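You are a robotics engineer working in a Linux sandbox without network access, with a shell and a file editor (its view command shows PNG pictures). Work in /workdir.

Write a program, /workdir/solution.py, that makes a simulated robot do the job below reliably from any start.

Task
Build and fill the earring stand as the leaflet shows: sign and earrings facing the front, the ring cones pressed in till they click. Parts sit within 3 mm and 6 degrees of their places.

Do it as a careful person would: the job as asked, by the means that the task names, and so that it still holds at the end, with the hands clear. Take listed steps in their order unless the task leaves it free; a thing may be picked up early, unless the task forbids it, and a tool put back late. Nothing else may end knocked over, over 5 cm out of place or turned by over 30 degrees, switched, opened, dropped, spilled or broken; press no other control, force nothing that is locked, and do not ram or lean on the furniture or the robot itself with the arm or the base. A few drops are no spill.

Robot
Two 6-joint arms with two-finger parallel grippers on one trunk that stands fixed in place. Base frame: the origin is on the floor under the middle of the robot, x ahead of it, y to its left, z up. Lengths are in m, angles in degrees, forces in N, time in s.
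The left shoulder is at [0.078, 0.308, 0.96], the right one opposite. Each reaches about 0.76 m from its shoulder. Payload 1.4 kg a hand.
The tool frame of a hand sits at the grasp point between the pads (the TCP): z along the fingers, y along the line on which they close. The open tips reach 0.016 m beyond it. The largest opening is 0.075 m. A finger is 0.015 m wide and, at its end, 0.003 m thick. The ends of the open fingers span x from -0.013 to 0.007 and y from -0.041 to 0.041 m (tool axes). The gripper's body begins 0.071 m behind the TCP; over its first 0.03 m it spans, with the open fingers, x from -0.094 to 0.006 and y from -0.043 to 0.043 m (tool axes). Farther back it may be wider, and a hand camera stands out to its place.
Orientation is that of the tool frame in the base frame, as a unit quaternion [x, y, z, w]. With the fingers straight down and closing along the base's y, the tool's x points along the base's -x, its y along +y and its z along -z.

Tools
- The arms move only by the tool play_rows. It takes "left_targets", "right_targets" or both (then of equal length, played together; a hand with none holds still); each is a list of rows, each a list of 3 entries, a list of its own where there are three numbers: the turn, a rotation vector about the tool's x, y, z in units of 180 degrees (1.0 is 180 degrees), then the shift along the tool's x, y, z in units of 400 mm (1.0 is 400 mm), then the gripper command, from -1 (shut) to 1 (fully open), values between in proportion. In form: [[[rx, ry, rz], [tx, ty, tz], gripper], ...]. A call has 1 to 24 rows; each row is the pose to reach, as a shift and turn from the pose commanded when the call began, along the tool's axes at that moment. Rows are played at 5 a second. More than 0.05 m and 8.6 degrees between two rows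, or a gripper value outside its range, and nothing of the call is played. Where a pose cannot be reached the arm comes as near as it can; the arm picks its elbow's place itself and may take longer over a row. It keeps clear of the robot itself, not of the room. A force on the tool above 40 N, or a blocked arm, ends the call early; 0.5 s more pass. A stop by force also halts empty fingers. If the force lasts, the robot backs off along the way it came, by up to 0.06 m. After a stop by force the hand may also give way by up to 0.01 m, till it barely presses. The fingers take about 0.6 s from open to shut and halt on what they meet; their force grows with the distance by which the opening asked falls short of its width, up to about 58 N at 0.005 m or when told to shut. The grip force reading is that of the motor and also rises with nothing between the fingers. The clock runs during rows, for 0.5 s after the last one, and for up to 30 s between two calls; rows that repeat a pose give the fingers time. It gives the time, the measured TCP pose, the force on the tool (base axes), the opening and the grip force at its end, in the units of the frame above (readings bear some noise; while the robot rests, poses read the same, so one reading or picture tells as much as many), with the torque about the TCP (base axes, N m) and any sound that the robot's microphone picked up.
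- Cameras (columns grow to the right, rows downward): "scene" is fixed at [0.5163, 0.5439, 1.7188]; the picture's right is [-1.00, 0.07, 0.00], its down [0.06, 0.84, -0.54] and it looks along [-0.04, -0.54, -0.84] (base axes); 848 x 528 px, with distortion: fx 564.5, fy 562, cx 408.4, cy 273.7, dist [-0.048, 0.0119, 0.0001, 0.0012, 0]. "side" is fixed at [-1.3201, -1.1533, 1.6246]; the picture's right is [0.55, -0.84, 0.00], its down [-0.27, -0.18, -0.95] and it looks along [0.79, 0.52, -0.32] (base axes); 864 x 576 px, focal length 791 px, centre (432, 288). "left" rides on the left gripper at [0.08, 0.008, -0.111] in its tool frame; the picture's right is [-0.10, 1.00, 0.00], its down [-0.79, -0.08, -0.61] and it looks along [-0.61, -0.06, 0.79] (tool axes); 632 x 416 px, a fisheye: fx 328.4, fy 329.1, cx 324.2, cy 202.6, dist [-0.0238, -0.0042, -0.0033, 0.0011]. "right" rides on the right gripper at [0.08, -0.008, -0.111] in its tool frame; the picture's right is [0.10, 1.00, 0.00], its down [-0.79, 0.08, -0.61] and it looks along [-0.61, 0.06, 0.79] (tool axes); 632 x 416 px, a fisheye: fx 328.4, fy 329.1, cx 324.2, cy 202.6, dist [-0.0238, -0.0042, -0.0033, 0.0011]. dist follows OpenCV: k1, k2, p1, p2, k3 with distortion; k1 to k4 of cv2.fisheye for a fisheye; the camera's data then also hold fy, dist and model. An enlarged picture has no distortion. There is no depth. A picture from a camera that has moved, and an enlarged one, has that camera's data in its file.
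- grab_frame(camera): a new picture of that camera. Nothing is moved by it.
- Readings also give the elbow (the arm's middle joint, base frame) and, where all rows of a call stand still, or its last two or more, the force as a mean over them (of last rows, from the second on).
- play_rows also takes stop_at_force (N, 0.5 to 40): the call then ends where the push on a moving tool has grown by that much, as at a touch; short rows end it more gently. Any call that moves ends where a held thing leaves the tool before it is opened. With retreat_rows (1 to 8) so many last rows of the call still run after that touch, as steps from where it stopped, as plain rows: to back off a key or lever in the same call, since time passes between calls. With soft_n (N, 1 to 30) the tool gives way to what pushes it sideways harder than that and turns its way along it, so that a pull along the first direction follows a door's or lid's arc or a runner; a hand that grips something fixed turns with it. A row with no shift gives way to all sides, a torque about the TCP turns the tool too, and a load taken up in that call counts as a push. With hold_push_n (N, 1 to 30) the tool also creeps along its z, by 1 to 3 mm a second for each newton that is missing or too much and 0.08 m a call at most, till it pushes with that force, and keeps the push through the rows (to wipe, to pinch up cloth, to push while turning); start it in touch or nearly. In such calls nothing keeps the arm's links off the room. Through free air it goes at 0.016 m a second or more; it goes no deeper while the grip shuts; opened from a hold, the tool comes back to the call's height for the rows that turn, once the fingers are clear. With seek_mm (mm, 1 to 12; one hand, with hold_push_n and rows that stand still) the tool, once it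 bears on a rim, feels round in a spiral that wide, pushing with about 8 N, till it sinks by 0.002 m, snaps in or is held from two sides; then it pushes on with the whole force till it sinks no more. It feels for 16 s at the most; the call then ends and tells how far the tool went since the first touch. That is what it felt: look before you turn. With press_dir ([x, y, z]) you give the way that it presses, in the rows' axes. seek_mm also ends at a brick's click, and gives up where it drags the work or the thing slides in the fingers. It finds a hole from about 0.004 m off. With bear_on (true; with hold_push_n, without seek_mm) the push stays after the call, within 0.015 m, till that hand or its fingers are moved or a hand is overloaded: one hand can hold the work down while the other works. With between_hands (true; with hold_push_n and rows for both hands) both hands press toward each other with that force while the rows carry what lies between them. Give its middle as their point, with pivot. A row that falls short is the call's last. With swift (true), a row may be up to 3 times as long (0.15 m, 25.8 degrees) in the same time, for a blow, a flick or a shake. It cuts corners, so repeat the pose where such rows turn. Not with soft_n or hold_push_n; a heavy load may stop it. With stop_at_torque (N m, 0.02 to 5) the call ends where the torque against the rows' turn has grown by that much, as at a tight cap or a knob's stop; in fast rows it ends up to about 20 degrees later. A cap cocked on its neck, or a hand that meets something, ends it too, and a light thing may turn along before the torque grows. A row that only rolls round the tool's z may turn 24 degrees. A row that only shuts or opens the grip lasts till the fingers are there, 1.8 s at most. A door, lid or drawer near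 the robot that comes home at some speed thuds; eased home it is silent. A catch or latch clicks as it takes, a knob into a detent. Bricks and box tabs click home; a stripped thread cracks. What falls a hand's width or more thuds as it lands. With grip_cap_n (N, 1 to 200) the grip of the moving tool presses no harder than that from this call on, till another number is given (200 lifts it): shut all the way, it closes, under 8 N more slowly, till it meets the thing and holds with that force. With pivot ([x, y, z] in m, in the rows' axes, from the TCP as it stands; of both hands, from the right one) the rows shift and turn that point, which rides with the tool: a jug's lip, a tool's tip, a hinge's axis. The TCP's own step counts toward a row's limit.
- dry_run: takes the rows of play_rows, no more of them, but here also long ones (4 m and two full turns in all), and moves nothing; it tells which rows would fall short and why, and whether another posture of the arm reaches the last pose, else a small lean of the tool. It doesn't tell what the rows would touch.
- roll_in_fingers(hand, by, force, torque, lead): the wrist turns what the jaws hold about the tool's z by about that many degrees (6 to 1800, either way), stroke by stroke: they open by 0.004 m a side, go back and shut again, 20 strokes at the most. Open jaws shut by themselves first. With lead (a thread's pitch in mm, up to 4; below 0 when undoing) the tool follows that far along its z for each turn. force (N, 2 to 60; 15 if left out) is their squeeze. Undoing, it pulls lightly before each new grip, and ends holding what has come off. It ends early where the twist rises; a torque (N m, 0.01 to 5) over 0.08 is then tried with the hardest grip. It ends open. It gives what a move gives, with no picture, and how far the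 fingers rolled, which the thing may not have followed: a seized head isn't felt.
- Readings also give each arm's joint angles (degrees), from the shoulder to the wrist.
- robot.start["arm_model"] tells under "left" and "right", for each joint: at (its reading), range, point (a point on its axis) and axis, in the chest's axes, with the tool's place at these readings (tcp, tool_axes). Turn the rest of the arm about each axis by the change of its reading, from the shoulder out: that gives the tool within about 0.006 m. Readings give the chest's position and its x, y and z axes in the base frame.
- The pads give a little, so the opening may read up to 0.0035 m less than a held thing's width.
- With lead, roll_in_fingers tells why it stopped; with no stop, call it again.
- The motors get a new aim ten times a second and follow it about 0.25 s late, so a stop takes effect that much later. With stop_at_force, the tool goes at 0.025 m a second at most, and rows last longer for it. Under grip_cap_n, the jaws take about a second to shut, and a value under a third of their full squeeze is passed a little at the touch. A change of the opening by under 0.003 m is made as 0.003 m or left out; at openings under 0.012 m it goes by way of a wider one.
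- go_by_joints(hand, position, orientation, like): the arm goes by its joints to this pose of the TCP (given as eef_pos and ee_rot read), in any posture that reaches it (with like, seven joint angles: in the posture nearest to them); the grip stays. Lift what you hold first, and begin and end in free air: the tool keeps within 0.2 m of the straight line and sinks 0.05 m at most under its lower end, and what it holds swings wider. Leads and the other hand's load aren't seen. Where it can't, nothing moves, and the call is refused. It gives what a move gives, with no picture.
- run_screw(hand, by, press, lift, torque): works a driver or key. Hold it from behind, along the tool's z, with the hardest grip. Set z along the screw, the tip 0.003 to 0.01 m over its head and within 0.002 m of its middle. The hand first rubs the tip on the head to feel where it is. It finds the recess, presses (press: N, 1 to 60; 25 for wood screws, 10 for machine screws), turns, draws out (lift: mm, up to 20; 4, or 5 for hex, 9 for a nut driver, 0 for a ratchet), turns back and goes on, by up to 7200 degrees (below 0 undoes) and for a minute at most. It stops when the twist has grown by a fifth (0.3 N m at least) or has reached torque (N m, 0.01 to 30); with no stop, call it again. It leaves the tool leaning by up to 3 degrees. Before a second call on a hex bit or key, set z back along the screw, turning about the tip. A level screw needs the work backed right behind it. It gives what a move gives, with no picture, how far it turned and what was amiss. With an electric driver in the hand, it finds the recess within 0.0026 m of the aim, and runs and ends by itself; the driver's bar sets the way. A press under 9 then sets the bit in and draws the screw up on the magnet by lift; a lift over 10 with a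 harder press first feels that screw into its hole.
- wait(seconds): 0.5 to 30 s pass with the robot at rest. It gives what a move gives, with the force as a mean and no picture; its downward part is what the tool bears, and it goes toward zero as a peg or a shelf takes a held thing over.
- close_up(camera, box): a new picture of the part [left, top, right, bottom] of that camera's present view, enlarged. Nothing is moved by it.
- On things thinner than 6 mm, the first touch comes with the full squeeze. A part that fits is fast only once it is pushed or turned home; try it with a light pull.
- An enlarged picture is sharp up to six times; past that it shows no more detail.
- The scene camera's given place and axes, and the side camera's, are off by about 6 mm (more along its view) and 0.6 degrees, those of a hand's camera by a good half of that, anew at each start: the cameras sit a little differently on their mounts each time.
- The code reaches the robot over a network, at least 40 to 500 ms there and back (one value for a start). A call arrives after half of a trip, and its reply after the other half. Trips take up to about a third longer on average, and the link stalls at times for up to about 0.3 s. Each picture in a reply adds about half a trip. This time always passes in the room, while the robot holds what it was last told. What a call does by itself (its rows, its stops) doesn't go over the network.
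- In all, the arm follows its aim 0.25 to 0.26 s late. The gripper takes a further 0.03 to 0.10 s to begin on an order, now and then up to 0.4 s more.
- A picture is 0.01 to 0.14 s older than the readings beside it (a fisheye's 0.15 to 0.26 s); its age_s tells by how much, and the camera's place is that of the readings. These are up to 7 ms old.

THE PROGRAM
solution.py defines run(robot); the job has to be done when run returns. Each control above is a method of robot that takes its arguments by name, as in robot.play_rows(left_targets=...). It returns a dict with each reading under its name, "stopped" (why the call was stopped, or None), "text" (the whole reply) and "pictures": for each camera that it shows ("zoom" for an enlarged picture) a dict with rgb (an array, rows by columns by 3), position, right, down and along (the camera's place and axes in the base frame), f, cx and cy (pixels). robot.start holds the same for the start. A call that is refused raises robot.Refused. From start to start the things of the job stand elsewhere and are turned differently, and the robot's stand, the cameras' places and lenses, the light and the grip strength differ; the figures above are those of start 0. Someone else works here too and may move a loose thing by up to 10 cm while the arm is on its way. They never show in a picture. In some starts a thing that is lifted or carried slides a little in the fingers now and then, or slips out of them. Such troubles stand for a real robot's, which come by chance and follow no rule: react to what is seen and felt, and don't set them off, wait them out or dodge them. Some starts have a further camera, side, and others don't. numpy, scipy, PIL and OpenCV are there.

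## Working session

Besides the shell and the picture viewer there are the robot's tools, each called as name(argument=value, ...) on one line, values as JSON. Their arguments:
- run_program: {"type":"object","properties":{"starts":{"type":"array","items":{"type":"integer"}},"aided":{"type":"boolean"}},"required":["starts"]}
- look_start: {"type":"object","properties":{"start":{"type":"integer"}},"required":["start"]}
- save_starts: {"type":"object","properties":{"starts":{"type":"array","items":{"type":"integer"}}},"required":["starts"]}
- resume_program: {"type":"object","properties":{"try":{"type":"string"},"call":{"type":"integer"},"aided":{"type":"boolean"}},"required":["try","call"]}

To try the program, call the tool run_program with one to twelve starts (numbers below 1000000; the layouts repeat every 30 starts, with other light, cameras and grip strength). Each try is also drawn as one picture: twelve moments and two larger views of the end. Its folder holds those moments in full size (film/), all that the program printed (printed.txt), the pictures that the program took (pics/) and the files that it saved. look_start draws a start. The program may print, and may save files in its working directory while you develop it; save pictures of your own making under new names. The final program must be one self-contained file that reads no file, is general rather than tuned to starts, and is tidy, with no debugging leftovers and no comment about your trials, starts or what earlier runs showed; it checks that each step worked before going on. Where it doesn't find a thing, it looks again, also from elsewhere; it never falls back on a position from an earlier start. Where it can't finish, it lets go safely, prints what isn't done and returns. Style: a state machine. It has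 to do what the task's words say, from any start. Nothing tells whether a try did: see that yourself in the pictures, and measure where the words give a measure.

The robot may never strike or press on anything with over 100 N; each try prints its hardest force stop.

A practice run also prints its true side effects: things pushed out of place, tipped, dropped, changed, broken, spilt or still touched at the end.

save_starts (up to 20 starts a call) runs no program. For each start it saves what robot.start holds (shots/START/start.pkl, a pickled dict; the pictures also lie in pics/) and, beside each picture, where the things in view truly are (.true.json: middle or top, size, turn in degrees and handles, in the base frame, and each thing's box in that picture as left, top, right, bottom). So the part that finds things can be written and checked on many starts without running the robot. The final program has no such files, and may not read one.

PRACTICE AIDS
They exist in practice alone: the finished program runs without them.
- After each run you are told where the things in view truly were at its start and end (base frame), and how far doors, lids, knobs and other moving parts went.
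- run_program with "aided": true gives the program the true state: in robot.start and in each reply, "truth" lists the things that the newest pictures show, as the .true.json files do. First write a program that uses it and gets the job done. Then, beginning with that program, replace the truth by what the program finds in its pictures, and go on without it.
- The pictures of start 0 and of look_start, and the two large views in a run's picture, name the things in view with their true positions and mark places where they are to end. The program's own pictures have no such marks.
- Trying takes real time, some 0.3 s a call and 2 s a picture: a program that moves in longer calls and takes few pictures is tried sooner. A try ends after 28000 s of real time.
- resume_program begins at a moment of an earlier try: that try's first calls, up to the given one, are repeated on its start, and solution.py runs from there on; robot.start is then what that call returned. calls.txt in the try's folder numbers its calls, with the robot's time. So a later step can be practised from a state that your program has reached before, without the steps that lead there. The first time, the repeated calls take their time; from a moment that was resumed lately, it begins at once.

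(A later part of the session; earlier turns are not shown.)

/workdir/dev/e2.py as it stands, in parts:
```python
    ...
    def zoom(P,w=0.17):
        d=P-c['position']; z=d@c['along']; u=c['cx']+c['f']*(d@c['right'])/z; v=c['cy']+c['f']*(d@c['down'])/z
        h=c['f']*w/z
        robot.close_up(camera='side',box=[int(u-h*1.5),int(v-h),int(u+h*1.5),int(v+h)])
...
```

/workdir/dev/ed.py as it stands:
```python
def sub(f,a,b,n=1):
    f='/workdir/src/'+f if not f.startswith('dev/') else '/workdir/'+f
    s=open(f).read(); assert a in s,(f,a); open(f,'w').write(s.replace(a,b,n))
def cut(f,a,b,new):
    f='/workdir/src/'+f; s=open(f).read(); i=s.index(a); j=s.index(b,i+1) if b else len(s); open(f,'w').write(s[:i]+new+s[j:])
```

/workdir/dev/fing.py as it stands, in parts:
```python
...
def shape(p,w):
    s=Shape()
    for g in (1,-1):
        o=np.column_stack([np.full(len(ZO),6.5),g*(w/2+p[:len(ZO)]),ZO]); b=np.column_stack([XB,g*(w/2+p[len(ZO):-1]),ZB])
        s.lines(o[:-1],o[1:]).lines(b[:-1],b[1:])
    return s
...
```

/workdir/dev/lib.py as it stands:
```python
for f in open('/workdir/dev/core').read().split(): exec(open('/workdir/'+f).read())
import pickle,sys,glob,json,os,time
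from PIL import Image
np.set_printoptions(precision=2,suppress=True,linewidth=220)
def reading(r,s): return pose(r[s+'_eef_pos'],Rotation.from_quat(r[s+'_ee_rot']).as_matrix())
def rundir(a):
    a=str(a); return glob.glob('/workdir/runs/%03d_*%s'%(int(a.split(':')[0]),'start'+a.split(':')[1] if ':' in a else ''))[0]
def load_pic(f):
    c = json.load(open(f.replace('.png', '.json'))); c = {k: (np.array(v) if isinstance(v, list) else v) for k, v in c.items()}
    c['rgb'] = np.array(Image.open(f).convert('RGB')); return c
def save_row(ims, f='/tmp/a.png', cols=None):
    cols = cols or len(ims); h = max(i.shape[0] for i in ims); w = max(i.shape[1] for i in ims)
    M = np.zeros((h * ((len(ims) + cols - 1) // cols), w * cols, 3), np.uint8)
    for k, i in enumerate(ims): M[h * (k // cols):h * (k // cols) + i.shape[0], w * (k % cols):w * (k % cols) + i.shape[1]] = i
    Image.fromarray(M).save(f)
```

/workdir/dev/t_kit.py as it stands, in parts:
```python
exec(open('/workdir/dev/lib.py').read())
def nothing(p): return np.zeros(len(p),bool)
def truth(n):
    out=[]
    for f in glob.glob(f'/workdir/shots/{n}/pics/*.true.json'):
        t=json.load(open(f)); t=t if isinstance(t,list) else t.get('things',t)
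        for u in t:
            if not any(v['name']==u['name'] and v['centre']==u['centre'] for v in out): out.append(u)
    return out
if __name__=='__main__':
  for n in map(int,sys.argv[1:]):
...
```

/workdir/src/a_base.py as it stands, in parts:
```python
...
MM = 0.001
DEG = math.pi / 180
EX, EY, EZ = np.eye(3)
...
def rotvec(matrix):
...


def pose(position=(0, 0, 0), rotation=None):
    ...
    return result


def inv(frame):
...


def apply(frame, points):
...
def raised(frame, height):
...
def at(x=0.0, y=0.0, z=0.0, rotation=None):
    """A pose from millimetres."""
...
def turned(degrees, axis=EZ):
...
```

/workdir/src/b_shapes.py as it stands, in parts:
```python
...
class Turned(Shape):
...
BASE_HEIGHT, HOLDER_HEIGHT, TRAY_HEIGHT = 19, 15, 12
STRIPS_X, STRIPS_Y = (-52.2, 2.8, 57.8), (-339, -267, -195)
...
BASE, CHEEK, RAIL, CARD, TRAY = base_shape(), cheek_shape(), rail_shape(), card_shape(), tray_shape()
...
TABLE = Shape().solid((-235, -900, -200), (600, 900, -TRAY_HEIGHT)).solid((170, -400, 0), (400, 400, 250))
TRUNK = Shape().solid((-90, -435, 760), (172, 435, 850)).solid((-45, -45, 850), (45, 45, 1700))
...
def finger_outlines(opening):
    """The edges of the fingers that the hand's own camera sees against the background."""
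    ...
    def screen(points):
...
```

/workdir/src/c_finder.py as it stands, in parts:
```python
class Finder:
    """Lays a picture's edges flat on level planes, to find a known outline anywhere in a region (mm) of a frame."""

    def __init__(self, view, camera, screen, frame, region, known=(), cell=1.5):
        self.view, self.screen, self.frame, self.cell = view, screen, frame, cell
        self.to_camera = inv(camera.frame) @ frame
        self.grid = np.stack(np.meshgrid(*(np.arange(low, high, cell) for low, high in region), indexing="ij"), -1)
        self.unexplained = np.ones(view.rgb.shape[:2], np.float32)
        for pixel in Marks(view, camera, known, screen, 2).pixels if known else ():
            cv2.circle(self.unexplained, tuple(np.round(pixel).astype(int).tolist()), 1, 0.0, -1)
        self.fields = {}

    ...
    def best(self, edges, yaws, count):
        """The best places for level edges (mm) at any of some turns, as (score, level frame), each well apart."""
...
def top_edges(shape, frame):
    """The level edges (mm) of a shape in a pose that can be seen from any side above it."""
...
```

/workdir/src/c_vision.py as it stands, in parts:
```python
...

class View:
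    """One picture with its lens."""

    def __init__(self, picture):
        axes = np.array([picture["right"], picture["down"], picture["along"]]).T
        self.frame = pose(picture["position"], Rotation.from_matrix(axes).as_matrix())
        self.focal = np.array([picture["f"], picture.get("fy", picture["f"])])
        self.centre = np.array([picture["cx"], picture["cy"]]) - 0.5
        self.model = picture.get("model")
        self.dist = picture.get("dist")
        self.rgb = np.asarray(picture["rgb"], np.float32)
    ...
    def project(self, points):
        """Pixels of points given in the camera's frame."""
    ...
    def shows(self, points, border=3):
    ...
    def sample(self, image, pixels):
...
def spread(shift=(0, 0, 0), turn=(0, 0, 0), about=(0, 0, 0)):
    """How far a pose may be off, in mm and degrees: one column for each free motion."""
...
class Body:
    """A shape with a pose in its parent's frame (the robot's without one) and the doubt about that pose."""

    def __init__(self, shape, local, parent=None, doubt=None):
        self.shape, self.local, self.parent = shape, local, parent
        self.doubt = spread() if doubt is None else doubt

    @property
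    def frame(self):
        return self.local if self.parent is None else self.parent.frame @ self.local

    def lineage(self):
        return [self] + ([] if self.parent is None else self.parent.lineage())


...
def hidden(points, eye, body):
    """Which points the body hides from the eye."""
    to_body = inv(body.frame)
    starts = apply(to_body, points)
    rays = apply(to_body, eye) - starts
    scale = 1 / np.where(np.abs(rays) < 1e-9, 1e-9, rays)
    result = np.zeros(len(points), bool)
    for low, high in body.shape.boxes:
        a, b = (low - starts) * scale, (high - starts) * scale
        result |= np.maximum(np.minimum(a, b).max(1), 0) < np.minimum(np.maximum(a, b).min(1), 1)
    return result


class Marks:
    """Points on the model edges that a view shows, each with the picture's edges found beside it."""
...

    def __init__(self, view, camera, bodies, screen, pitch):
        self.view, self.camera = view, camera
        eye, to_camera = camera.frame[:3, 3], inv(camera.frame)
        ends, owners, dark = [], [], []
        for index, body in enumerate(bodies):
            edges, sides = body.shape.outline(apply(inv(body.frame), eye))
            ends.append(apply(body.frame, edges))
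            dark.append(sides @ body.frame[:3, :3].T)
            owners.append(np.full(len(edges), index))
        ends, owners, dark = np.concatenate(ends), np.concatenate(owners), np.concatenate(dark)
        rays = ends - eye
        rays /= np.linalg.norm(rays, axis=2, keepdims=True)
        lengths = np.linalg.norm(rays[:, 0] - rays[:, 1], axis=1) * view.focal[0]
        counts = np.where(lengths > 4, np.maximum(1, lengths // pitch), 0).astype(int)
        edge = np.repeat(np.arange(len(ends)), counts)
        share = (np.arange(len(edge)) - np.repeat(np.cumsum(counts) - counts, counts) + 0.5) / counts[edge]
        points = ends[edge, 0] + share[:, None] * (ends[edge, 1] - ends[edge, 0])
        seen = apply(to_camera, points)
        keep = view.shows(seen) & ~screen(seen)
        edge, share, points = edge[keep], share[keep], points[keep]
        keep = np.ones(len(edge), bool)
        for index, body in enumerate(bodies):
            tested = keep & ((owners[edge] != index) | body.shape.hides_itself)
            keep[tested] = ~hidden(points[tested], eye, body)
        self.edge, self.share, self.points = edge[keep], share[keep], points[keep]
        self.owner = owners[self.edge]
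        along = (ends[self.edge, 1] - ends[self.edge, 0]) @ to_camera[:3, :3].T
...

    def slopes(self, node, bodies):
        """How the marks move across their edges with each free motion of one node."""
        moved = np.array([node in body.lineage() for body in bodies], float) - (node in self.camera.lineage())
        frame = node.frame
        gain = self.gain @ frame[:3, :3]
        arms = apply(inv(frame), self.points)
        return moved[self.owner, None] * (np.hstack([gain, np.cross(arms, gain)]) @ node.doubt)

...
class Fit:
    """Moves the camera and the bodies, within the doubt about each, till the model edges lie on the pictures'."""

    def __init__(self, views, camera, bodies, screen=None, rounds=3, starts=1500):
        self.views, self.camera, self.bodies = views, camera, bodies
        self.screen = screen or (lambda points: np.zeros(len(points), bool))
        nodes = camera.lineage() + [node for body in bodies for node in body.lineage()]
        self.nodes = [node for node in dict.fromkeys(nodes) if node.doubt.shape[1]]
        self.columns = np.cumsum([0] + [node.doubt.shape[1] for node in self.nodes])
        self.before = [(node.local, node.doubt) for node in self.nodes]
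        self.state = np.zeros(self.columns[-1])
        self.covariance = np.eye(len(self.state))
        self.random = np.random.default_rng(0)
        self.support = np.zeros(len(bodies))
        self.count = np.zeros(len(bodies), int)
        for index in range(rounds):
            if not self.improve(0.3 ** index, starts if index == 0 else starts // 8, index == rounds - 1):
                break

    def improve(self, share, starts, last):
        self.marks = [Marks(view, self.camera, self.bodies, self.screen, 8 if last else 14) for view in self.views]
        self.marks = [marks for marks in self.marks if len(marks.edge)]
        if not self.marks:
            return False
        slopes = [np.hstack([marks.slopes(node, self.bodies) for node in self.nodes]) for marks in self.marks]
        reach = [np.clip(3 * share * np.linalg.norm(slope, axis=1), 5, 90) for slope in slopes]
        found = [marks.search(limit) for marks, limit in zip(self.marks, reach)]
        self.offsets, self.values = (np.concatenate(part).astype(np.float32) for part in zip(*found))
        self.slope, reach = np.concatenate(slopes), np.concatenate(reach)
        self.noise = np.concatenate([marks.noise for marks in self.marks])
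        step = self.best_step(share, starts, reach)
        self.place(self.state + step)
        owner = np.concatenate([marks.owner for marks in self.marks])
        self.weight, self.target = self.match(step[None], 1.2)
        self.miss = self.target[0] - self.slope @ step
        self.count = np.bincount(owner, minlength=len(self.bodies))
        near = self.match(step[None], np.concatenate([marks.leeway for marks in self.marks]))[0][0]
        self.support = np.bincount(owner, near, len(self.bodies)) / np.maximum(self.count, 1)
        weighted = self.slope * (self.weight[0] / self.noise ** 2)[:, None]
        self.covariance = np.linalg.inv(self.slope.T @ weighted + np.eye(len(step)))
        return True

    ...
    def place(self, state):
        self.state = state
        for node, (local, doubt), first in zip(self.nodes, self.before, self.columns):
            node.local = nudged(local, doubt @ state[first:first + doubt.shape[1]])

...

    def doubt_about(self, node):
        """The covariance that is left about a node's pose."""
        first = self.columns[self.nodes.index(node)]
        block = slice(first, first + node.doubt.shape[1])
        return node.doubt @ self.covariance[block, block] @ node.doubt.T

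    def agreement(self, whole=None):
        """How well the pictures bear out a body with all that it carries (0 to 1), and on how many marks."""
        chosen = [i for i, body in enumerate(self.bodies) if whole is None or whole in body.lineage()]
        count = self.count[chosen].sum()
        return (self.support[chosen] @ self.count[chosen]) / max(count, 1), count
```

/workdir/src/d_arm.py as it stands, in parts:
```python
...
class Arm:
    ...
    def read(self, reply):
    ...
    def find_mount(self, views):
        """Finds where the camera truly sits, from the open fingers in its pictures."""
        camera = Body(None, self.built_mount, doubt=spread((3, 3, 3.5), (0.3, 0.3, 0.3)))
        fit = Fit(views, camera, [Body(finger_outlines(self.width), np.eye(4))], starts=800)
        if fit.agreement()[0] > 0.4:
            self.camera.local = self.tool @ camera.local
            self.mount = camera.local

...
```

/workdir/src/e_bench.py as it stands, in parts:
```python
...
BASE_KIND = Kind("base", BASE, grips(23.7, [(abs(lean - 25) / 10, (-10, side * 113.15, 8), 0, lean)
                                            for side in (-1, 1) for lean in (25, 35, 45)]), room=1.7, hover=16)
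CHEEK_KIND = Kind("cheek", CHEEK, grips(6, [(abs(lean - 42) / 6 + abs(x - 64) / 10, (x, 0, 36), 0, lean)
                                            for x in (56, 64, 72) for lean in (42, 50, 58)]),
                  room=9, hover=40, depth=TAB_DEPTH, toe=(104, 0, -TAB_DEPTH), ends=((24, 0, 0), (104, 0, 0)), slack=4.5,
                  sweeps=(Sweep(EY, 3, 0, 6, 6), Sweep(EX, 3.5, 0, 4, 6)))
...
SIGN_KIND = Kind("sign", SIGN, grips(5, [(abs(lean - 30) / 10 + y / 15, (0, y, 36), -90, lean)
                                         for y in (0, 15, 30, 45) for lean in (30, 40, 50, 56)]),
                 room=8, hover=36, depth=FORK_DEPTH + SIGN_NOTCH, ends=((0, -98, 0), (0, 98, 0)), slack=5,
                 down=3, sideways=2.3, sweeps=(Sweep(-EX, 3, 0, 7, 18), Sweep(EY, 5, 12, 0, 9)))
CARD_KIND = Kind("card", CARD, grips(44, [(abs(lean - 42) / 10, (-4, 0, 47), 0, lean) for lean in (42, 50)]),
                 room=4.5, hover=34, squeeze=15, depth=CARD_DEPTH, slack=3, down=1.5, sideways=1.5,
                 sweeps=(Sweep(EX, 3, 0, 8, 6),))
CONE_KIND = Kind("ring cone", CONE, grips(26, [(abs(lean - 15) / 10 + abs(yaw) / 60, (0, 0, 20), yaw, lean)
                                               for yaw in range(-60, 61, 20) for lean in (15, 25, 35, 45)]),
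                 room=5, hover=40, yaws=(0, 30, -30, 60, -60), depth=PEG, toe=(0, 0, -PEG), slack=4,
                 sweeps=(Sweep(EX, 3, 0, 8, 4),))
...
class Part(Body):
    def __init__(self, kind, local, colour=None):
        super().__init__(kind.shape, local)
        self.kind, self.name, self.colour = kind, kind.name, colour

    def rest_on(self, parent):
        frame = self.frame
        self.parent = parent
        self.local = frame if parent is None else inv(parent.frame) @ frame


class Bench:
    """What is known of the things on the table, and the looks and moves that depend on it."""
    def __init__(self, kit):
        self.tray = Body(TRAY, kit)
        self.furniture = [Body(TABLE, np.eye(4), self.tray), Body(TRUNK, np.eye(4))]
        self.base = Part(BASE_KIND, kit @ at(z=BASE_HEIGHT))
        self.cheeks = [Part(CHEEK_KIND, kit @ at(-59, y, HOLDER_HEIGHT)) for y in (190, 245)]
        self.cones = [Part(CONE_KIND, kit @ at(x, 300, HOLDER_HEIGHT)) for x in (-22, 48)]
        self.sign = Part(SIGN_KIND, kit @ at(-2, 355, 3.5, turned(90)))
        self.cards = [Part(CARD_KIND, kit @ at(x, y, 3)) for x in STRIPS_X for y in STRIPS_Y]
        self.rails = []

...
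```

```bash
cd /workdir; python3 - <<'E'
exec(open('/workdir/dev/ed.py').read())
sub('e_bench.py','''    def __init__(self, kind, local, colour=None):
        super().__init__(kind.shape, local)
        self.kind, self.name, self.colour = kind, kind.name, colour

    def rest_on(self, parent):
        frame = self.frame
        self.parent = parent
        self.local = frame if parent is None else inv(parent.frame) @ frame
''','''    def __init__(self, kind, local, parent):
        super().__init__(kind.shape, local, parent)
        self.kind, self.name, self.colour = kind, kind.name, None

    def rest_on(self, parent, frame):
        self.parent, self.local = parent, inv(parent.frame) @ frame
''')
cut('e_bench.py','        self.tray = Body(TRAY, kit)','        self.rails = []','''        tray = self.tray = Body(TRAY, kit)
        self.furniture = [Body(TABLE, np.eye(4), tray), Body(TRUNK, np.eye(4))]
        self.base = Part(BASE_KIND, at(z=BASE_HEIGHT), tray)
        self.cheeks = [Part(CHEEK_KIND, at(-59, y, HOLDER_HEIGHT), tray) for y in (190, 245)]
        self.cones = [Part(CONE_KIND, at(x, 300, HOLDER_HEIGHT), tray) for x in (-22, 48)]
        self.sign = Part(SIGN_KIND, at(-2, 355, 3.5, turned(90)), tray)
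        self.cards = [Part(CARD_KIND, at(x, y, 3), tray) for x in STRIPS_X for y in STRIPS_Y]
''')
E
cat > dev/t_rail.py <<'E'
exec(open('/workdir/dev/t_kit.py').read().split("if __name__")[0])
UP=np.eye(4); LY=at(-11,0,8,turned(90,EY))
for n in map(int,sys.argv[1:]):
    st=pickle.load(open(f'/workdir/shots/{n}/start.pkl','rb')); view=View(st['pictures']['scene']); cam=Body(None,view.frame); t0=time.time()
    f=Finder(view,cam,nothing,at(z=752),((150,800),(-600,600)),cell=2.0)
    s,fr=f.best(top_edges(TRAY,np.eye(4)),np.arange(-6,6.1,0.5),1)[0]
    b=Bench(fr); cam.doubt=spread((6,6,10),(.6,.6,.6)); b.tray.doubt=spread((15,15,3),(0,0,1.5))
    fit=Fit([view],cam,b.bodies,starts=400); b.tray.doubt=cam.doubt=spread()
    tr=truth(n); sg=[t for t in tr if t['name']=='earring sign'][0]['centre']; kit=np.array((sg[0]+.002,sg[1]-.355,.752))
    out='%2d kit %s %.1f a%.2f base %.2f'%(n,((b.tray.frame[:3,3]-kit)/MM).round(),rotvec(b.tray.frame)[2]/DEG,fit.agreement()[0],fit.agreement(b.base)[0])
    f=Finder(view,cam,nothing,b.tray.frame,((-240,200),(-540,540)),b.bodies)
    c=[]
    for name,rest in (('U',UP),('L',LY)):
        for z in (0,-12):
            for s,fr in f.best(top_edges(RAIL,raised(rest,z)),np.arange(-90,90,1.5),4): c.append((s,name+str(z),fr@raised(rest,z)))
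    c.sort(key=lambda c:-c[0]); rails=[np.array(t['centre'])-kit for t in tr if 'rail' in t['name']]; seen=set(); o=[]
    for s,name,fr in c:
        p=apply(inv(b.tray.frame)@fr,(0,0,.011)); d=[np.linalg.norm((p-r)[:2]) for r in rails]; k=int(np.argmin(d))
        if d[k]<0.02:
            if k not in seen: o.append('%d%s:%d(%.0f)'%(k,name,s,d[k]/MM)); seen.add(k)
        elif len([x for x in o if x[0]=='x'])<1: o.append('x%s:%d(%.0f)'%(name,s,d[k]/MM))
    print(out,len(rails),' '.join(o),'%.0fs'%(time.time()-t0))
E
(python3 dev/t_rail.py $(seq 0 14) > /tmp/o1 &  python3 dev/t_rail.py $(seq 15 29) > /tmp/o2; wait); cat /tmp/o1 /tmp/o2
```

```text
 0 kit [-5.  4. -0.] -0.0 a0.79 base 0.87 3 0U0:492(1) 1U-12:439(8) 2U-12:404(11) xL-12:362(22) 13s
 1 kit [2. 1. 0.] -0.3 a0.70 base 0.73 3 2U0:455(1) 1U0:454(2) 0U0:347(16) xU-12:337(25) 12s
 2 kit [ 2.  1. -1.] 0.9 a0.73 base 0.85 3 0U0:453(1) 1U0:391(1) xU0:376(160) 13s
 3 kit [ 5.  3. -0.] 0.2 a0.69 base 0.84 3 0U0:451(1) xU-12:362(26) 1L-12:253(14) 13s
 4 kit [7. 8. 1.] 0.2 a0.72 base 0.86 3 1U0:470(1) 2U0:448(1) xU-12:427(316) 13s
 5 kit [-4.  9.  0.] -0.1 a0.73 base 0.77 3 1U0:452(2) 2U-12:445(11) 0U-12:375(13) xU-12:361(308) 13s
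 6 kit [ 8. -3.  0.] -0.4 a0.71 base 0.88 3 1U0:424(2) 2U0:372(1) xU0:300(271) 13s
 7 kit [ 9.  2. -0.] 0.2 a0.60 base 0.68 3 0U0:400(2) xU0:375(68) 2U-12:269(14) 13s
 8 kit [-8. -0.  1.] -0.2 a0.76 base 0.87 3 1U0:462(1) 0U0:452(1) xU0:378(316) 2U0:374(1) 13s
 9 kit [ 4.  8. -0.] 0.6 a0.61 base 0.62 3 1U-12:391(10) xU-12:304(21) 2L-12:302(8) 13s
10 kit [8. 7. 1.] -0.2 a0.59 base 0.73 3 1U0:339(2) xU0:262(25) 13s
11 kit [ 3.  3. -1.] 0.3 a0.78 base 0.87 3 1U0:454(0) 2U0:434(1) 0U0:425(1) xL0:269(33) 13s
12 kit [3. 2. 1.] 0.1 a0.68 base 0.75 3 1U-12:408(8) 0U-12:399(11) xL0:242(59) 14s
13 kit [-1. -1. -1.] 0.2 a0.68 base 0.82 3 1U-12:439(6) 2U0:399(1) xL-12:255(37) 13s
14 kit [-6.  4.  0.] -0.4 a0.73 base 0.86 3 1U0:416(1) 2U0:384(1) 0U0:364(0) xU-12:357(302) 13s
15 kit [ 4. -4. -0.] 0.7 a0.76 base 0.86 3 0U0:529(1) 1U-12:467(9) xL0:255(26) 13s
16 kit [-0. 11. -1.] 0.4 a0.67 base 0.82 3 1U-12:402(12) 0U-12:369(19) xU0:358(30) 2U0:352(1) 12s
17 kit [-3.  0. -1.] 0.2 a0.67 base 0.76 3 1U-12:438(6) 0U-12:329(17) xL0:254(283) 13s
18 kit [11. -2. -0.] -0.2 a0.74 base 0.85 3 0U0:369(1) 1U-12:336(7) xU-12:336(268) 2L-12:312(7) 13s
19 kit [6. 6. 0.] 0.3 a0.76 base 0.88 3 1U-12:416(9) 2U0:407(2) 0U0:366(0) xU0:343(33) 13s
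20 kit [ 2. -7. -0.] -0.2 a0.63 base 0.67 3 1U0:378(1) xU-12:310(22) 2U-12:282(4) 13s
21 kit [ 2. -4. -0.] -0.0 a0.63 base 0.74 3 1U-12:365(6) 0U-12:346(10) xL0:257(60) 13s
22 kit [-6. -5.  1.] -0.3 a0.69 base 0.79 3 1U0:425(1) 2U0:395(1) xU-12:329(23) 13s
23 kit [ 6. -1. -0.] 0.2 a0.70 base 0.86 3 0U0:450(1) 1U-12:416(8) xU0:360(25) 2U-12:323(12) 13s
24 kit [ 8. -5. -0.] 0.1 a0.58 base 0.50 3 2U0:366(11) 0U-12:312(9) xU0:269(23) 13s
25 kit [2. 8. 0.] 0.4 a0.63 base 0.79 3 1U0:392(2) 2U-12:310(2) xU0:267(343) 13s
26 kit [-6. -2.  0.] 0.2 a0.71 base 0.87 3 2U-12:465(9) 1U0:456(3) 0U0:401(2) xU-12:396(21) 13s
27 kit [-5.  2. -0.] 0.2 a0.77 base 0.82 3 0U0:485(1) xU0:393(349) 1L0:279(7) 13s
28 kit [-10. -12.  -0.] -0.5 a0.77 base 0.88 3 1U0:420(0) 2U0:399(1) xU-12:342(222) 13s
29 kit [-7. -3. -0.] 0.1 a0.64 base 0.79 3 0U-12:362(10) 1U-12:359(8) xL0:246(59) 13s
```

```bash
cd /workdir; cat > dev/t_flat.py <<'E'
exec(open('/workdir/dev/t_kit.py').read().split("if __name__")[0])
ims=[]
for n in map(int,sys.argv[1:]):
    st=pickle.load(open(f'/workdir/shots/{n}/start.pkl','rb')); view=View(st['pictures']['scene']); cam=Body(None,view.frame)
    f=Finder(view,cam,nothing,at(z=752),((150,800),(-600,600)),cell=2.0)
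    s,fr=f.best(top_edges(TRAY,np.eye(4)),np.arange(-1.5,1.6,0.5),1)[0]
    f=Finder(view,cam,nothing,fr,((-290,140),(-560,480)),cell=2.0)
    im=view.sample(view.rgb,view.project(apply(f.to_camera,np.dstack([f.grid,np.full(f.grid.shape[:2],11)])*MM)))[::-1,::-1]
    im=np.ascontiguousarray((255*(im/255)**.7).astype(np.uint8)); cv2.putText(im,str(n),(4,20),0,.7,(255,0,0),2); ims.append(im)
save_row(ims,cols=3)
E
python3 dev/t_flat.py 2 3 4 7 9 10 12 15 17 20 21 24 25 28 29
```

```text
(no output)
```

View /tmp/a.png

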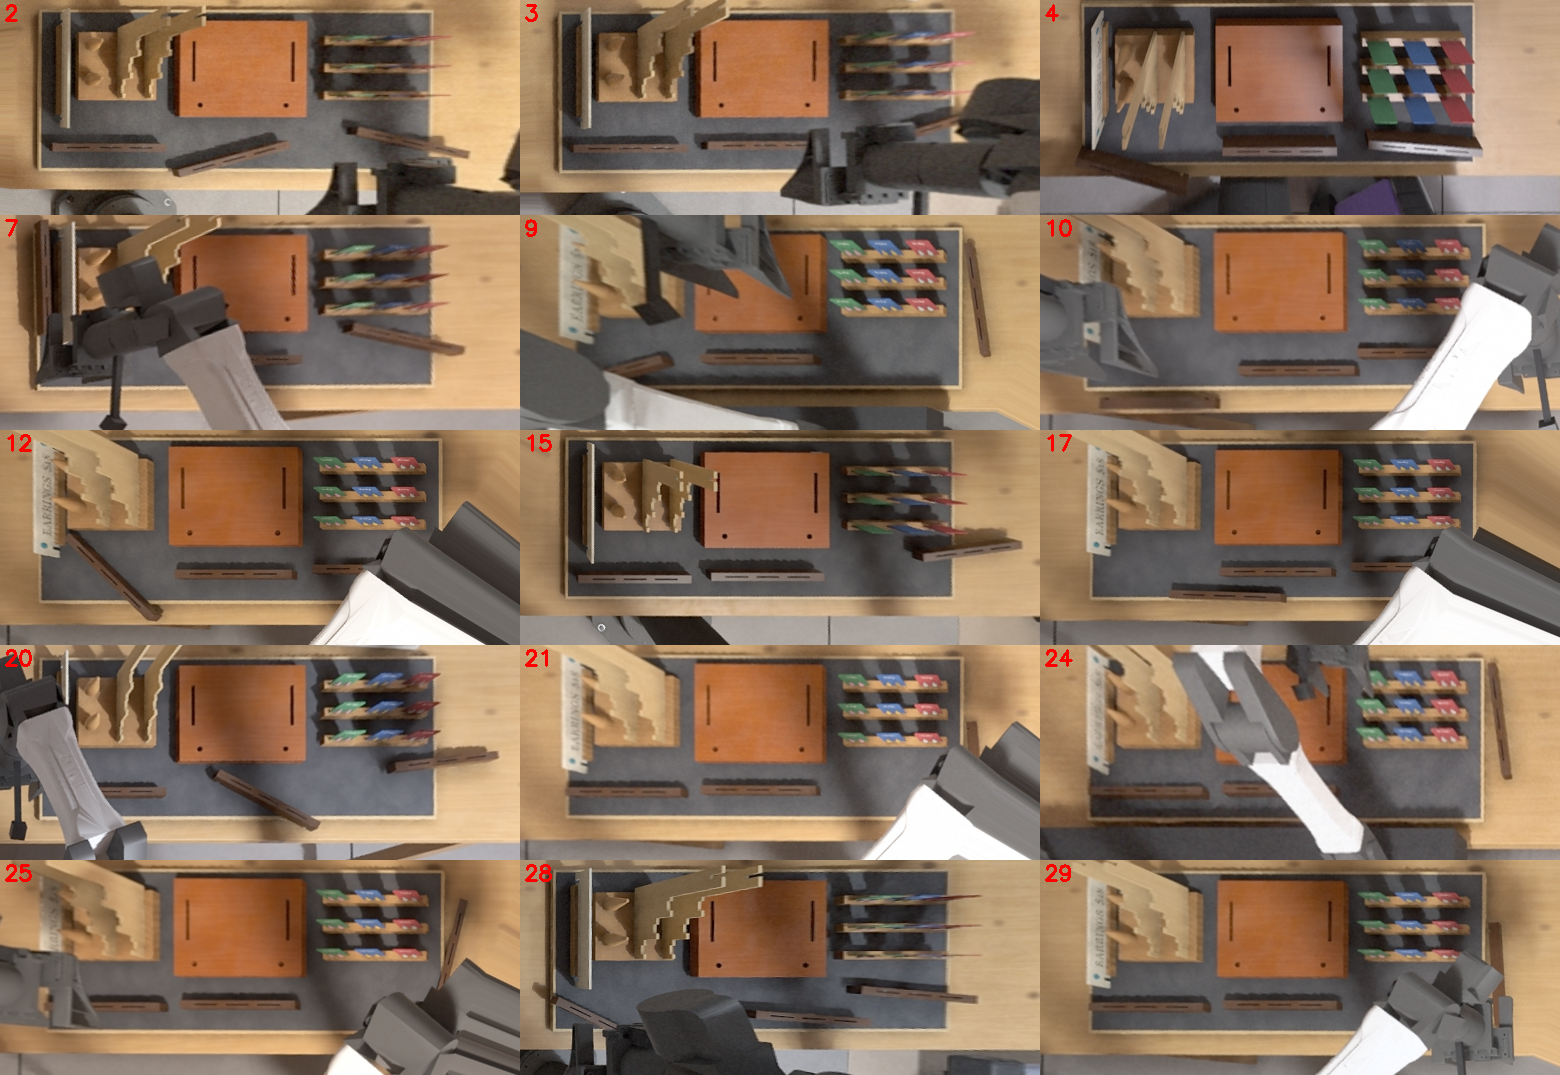

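```bash
cd /workdir; python3 - <<'E'
exec(open('/workdir/dev/ed.py').read())
f='c_vision.py'
sub(f,'''class View:
    """One picture with its lens."""
''','''Sight = namedtuple("Sight", "views camera screen")


def no_screen(points):
    return np.zeros(len(points), bool)


class View:
    """One picture with its lens."""
''')
sub(f,'''    """A shape with a pose in its parent's frame (the robot's without one) and the doubt about that pose."""

    def __init__(self, shape, local, parent=None, doubt=None):
        self.shape, self.local, self.parent = shape, local, parent
        self.doubt = spread() if doubt is None else doubt
''','''    """A shape with a pose in its parent's frame (the robot's without one)."""

    def __init__(self, shape, local, parent=None):
        self.shape, self.local, self.parent = shape, local, parent
''')
sub(f,'''    def __init__(self, view, camera, bodies, screen, pitch):
        self.view, self.camera = view, camera
        eye, to_camera = camera.frame[:3, 3], inv(camera.frame)
''','''    def __init__(self, view, sight, bodies, pitch, blockers=()):
        self.view, self.camera = view, sight.camera
        eye, to_camera = self.camera.frame[:3, 3], inv(self.camera.frame)
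''')
sub(f,'''keep = view.shows(seen) & ~screen(seen)''','''keep = view.shows(seen) & ~sight.screen(seen)''')
sub(f,'''        for index, body in enumerate(bodies):
            tested =''','''        for index, body in enumerate([*bodies, *blockers]):
            tested =''')
sub(f,'''    result = np.zeros(len(points), bool)
    for low, high in body.shape.boxes:
        a, b = (low - starts) * scale, (high - starts) * scale
        result |= np.maximum(np.minimum(a, b).max(1), 0) < np.minimum(np.maximum(a, b).min(1), 1)
    return result
''','''
    def cross(low, high):
        a, b = (low - starts) * scale, (high - starts) * scale
        return np.maximum(np.minimum(a, b).max(1), 0) < np.minimum(np.maximum(a, b).min(1), 1)

    result = cross(*body.shape.bounds)
    return np.any([cross(*box) for box in body.shape.boxes], 0) if result.any() else result
''')
sub(f,'def slopes(self, node, bodies):','def slopes(self, node, doubt, bodies):')
sub(f,'@ node.doubt)','@ doubt)')
cut(f,'''    def __init__(self, views, camera, bodies, screen=None''','''        self.state = np.zeros(self.columns[-1])''','''    def __init__(self, sight, bodies, doubts, blockers=(), rounds=3, starts=1500):
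        self.sight, self.bodies, self.doubts, self.blockers = sight, bodies, doubts, blockers
        self.columns = np.cumsum([0] + [doubt.shape[1] for doubt in doubts.values()])
        self.before = [node.local for node in doubts]
''')
sub(f,'''        self.covariance = np.eye(len(self.state))
''','')
sub(f,'''        self.marks = [Marks(view, self.camera, self.bodies, self.screen, 8 if last else 14) for view in self.views]
''','''        self.marks = [Marks(view, self.sight, self.bodies, 8 if last else 14, self.blockers) for view in self.sight.views]
''')
sub(f,'''np.hstack([marks.slopes(node, self.bodies) for node in self.nodes]) for marks in self.marks]''','''np.hstack([marks.slopes(*pair, self.bodies) for pair in self.doubts.items()]) for marks in self.marks]''')
sub(f,'''        weighted = self.slope * (self.weight[0] / self.noise ** 2)[:, None]
        self.covariance = np.linalg.inv(self.slope.T @ weighted + np.eye(len(step)))
''','')
sub(f,'''for node, (local, doubt), first in zip(self.nodes, self.before, self.columns):''','''for (node, doubt), local, first in zip(self.doubts.items(), self.before, self.columns):''')
cut(f,'''    def doubt_about''','''    def agreement''','')
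open('/workdir/src/c_vision.py','a').write('''
    def evidence(self):
        """The marks that the pictures bear out, less those that they don't."""
        share, count = self.agreement()
        return (share - 0.4) * count
''')
f='c_finder.py'
sub(f,'''    def __init__(self, view, camera, screen, frame, region, known=(), cell=1.5):
        self.view, self.screen, self.frame, self.cell = view, screen, frame, cell
        self.to_camera = inv(camera.frame) @ frame
''','''    def __init__(self, sight, frame, region, known=(), cell=2.0):
        self.view, self.screen, self.frame, self.cell = sight.views[0], sight.screen, frame, cell
        self.to_camera = inv(sight.camera.frame) @ frame
''')
sub(f,'''np.ones(view.rgb.shape[:2], np.float32)
        for pixel in Marks(view, camera, known, screen, 2)''','''np.ones(self.view.rgb.shape[:2], np.float32)
        for pixel in Marks(self.view, sight, known, 2)''')
f='d_arm.py'
sub(f,'''        camera = Body(None, self.built_mount, doubt=spread((3, 3, 3.5), (0.3, 0.3, 0.3)))
        fit = Fit(views, camera, [Body(finger_outlines(self.width), np.eye(4))], starts=800)
''','''        camera, fingers = Body(None, self.built_mount), Body(finger_outlines(self.width), np.eye(4))
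        fit = Fit(Sight(views, camera, no_screen), [fingers], {camera: spread((3, 3, 3.5), (0.3, 0.3, 0.3))}, starts=800)
''')
E
python3 - <<'E'
exec(open('/workdir/dev/lib.py').read())
import os
print(sorted(os.listdir('/workdir/runs/022_start33/pics'))[-24:-12])
print(json.load(open(sorted(glob.glob('/workdir/runs/022_start33/pics/*zoom.json'))[-1])))
E
```

```text
['092_left.json', '092_left.png', '093_zoom.json', '093_zoom.png', '096_left.json', '096_left.png', '097_zoom.json', '097_zoom.png', '100_left.json', '100_left.png', '101_zoom.json', '101_zoom.png']
{'position': [0.3161, -0.0572, 0.87], 'right': [0.1092, 0.9924, -0.0562], 'down': [0.1857, 0.0353, 0.982], 'along': [0.9765, -0.1177, -0.1804], 'f': 691.4, 'cx': 245.1, 'cy': 545.3, 'age_s': 0.225}
```

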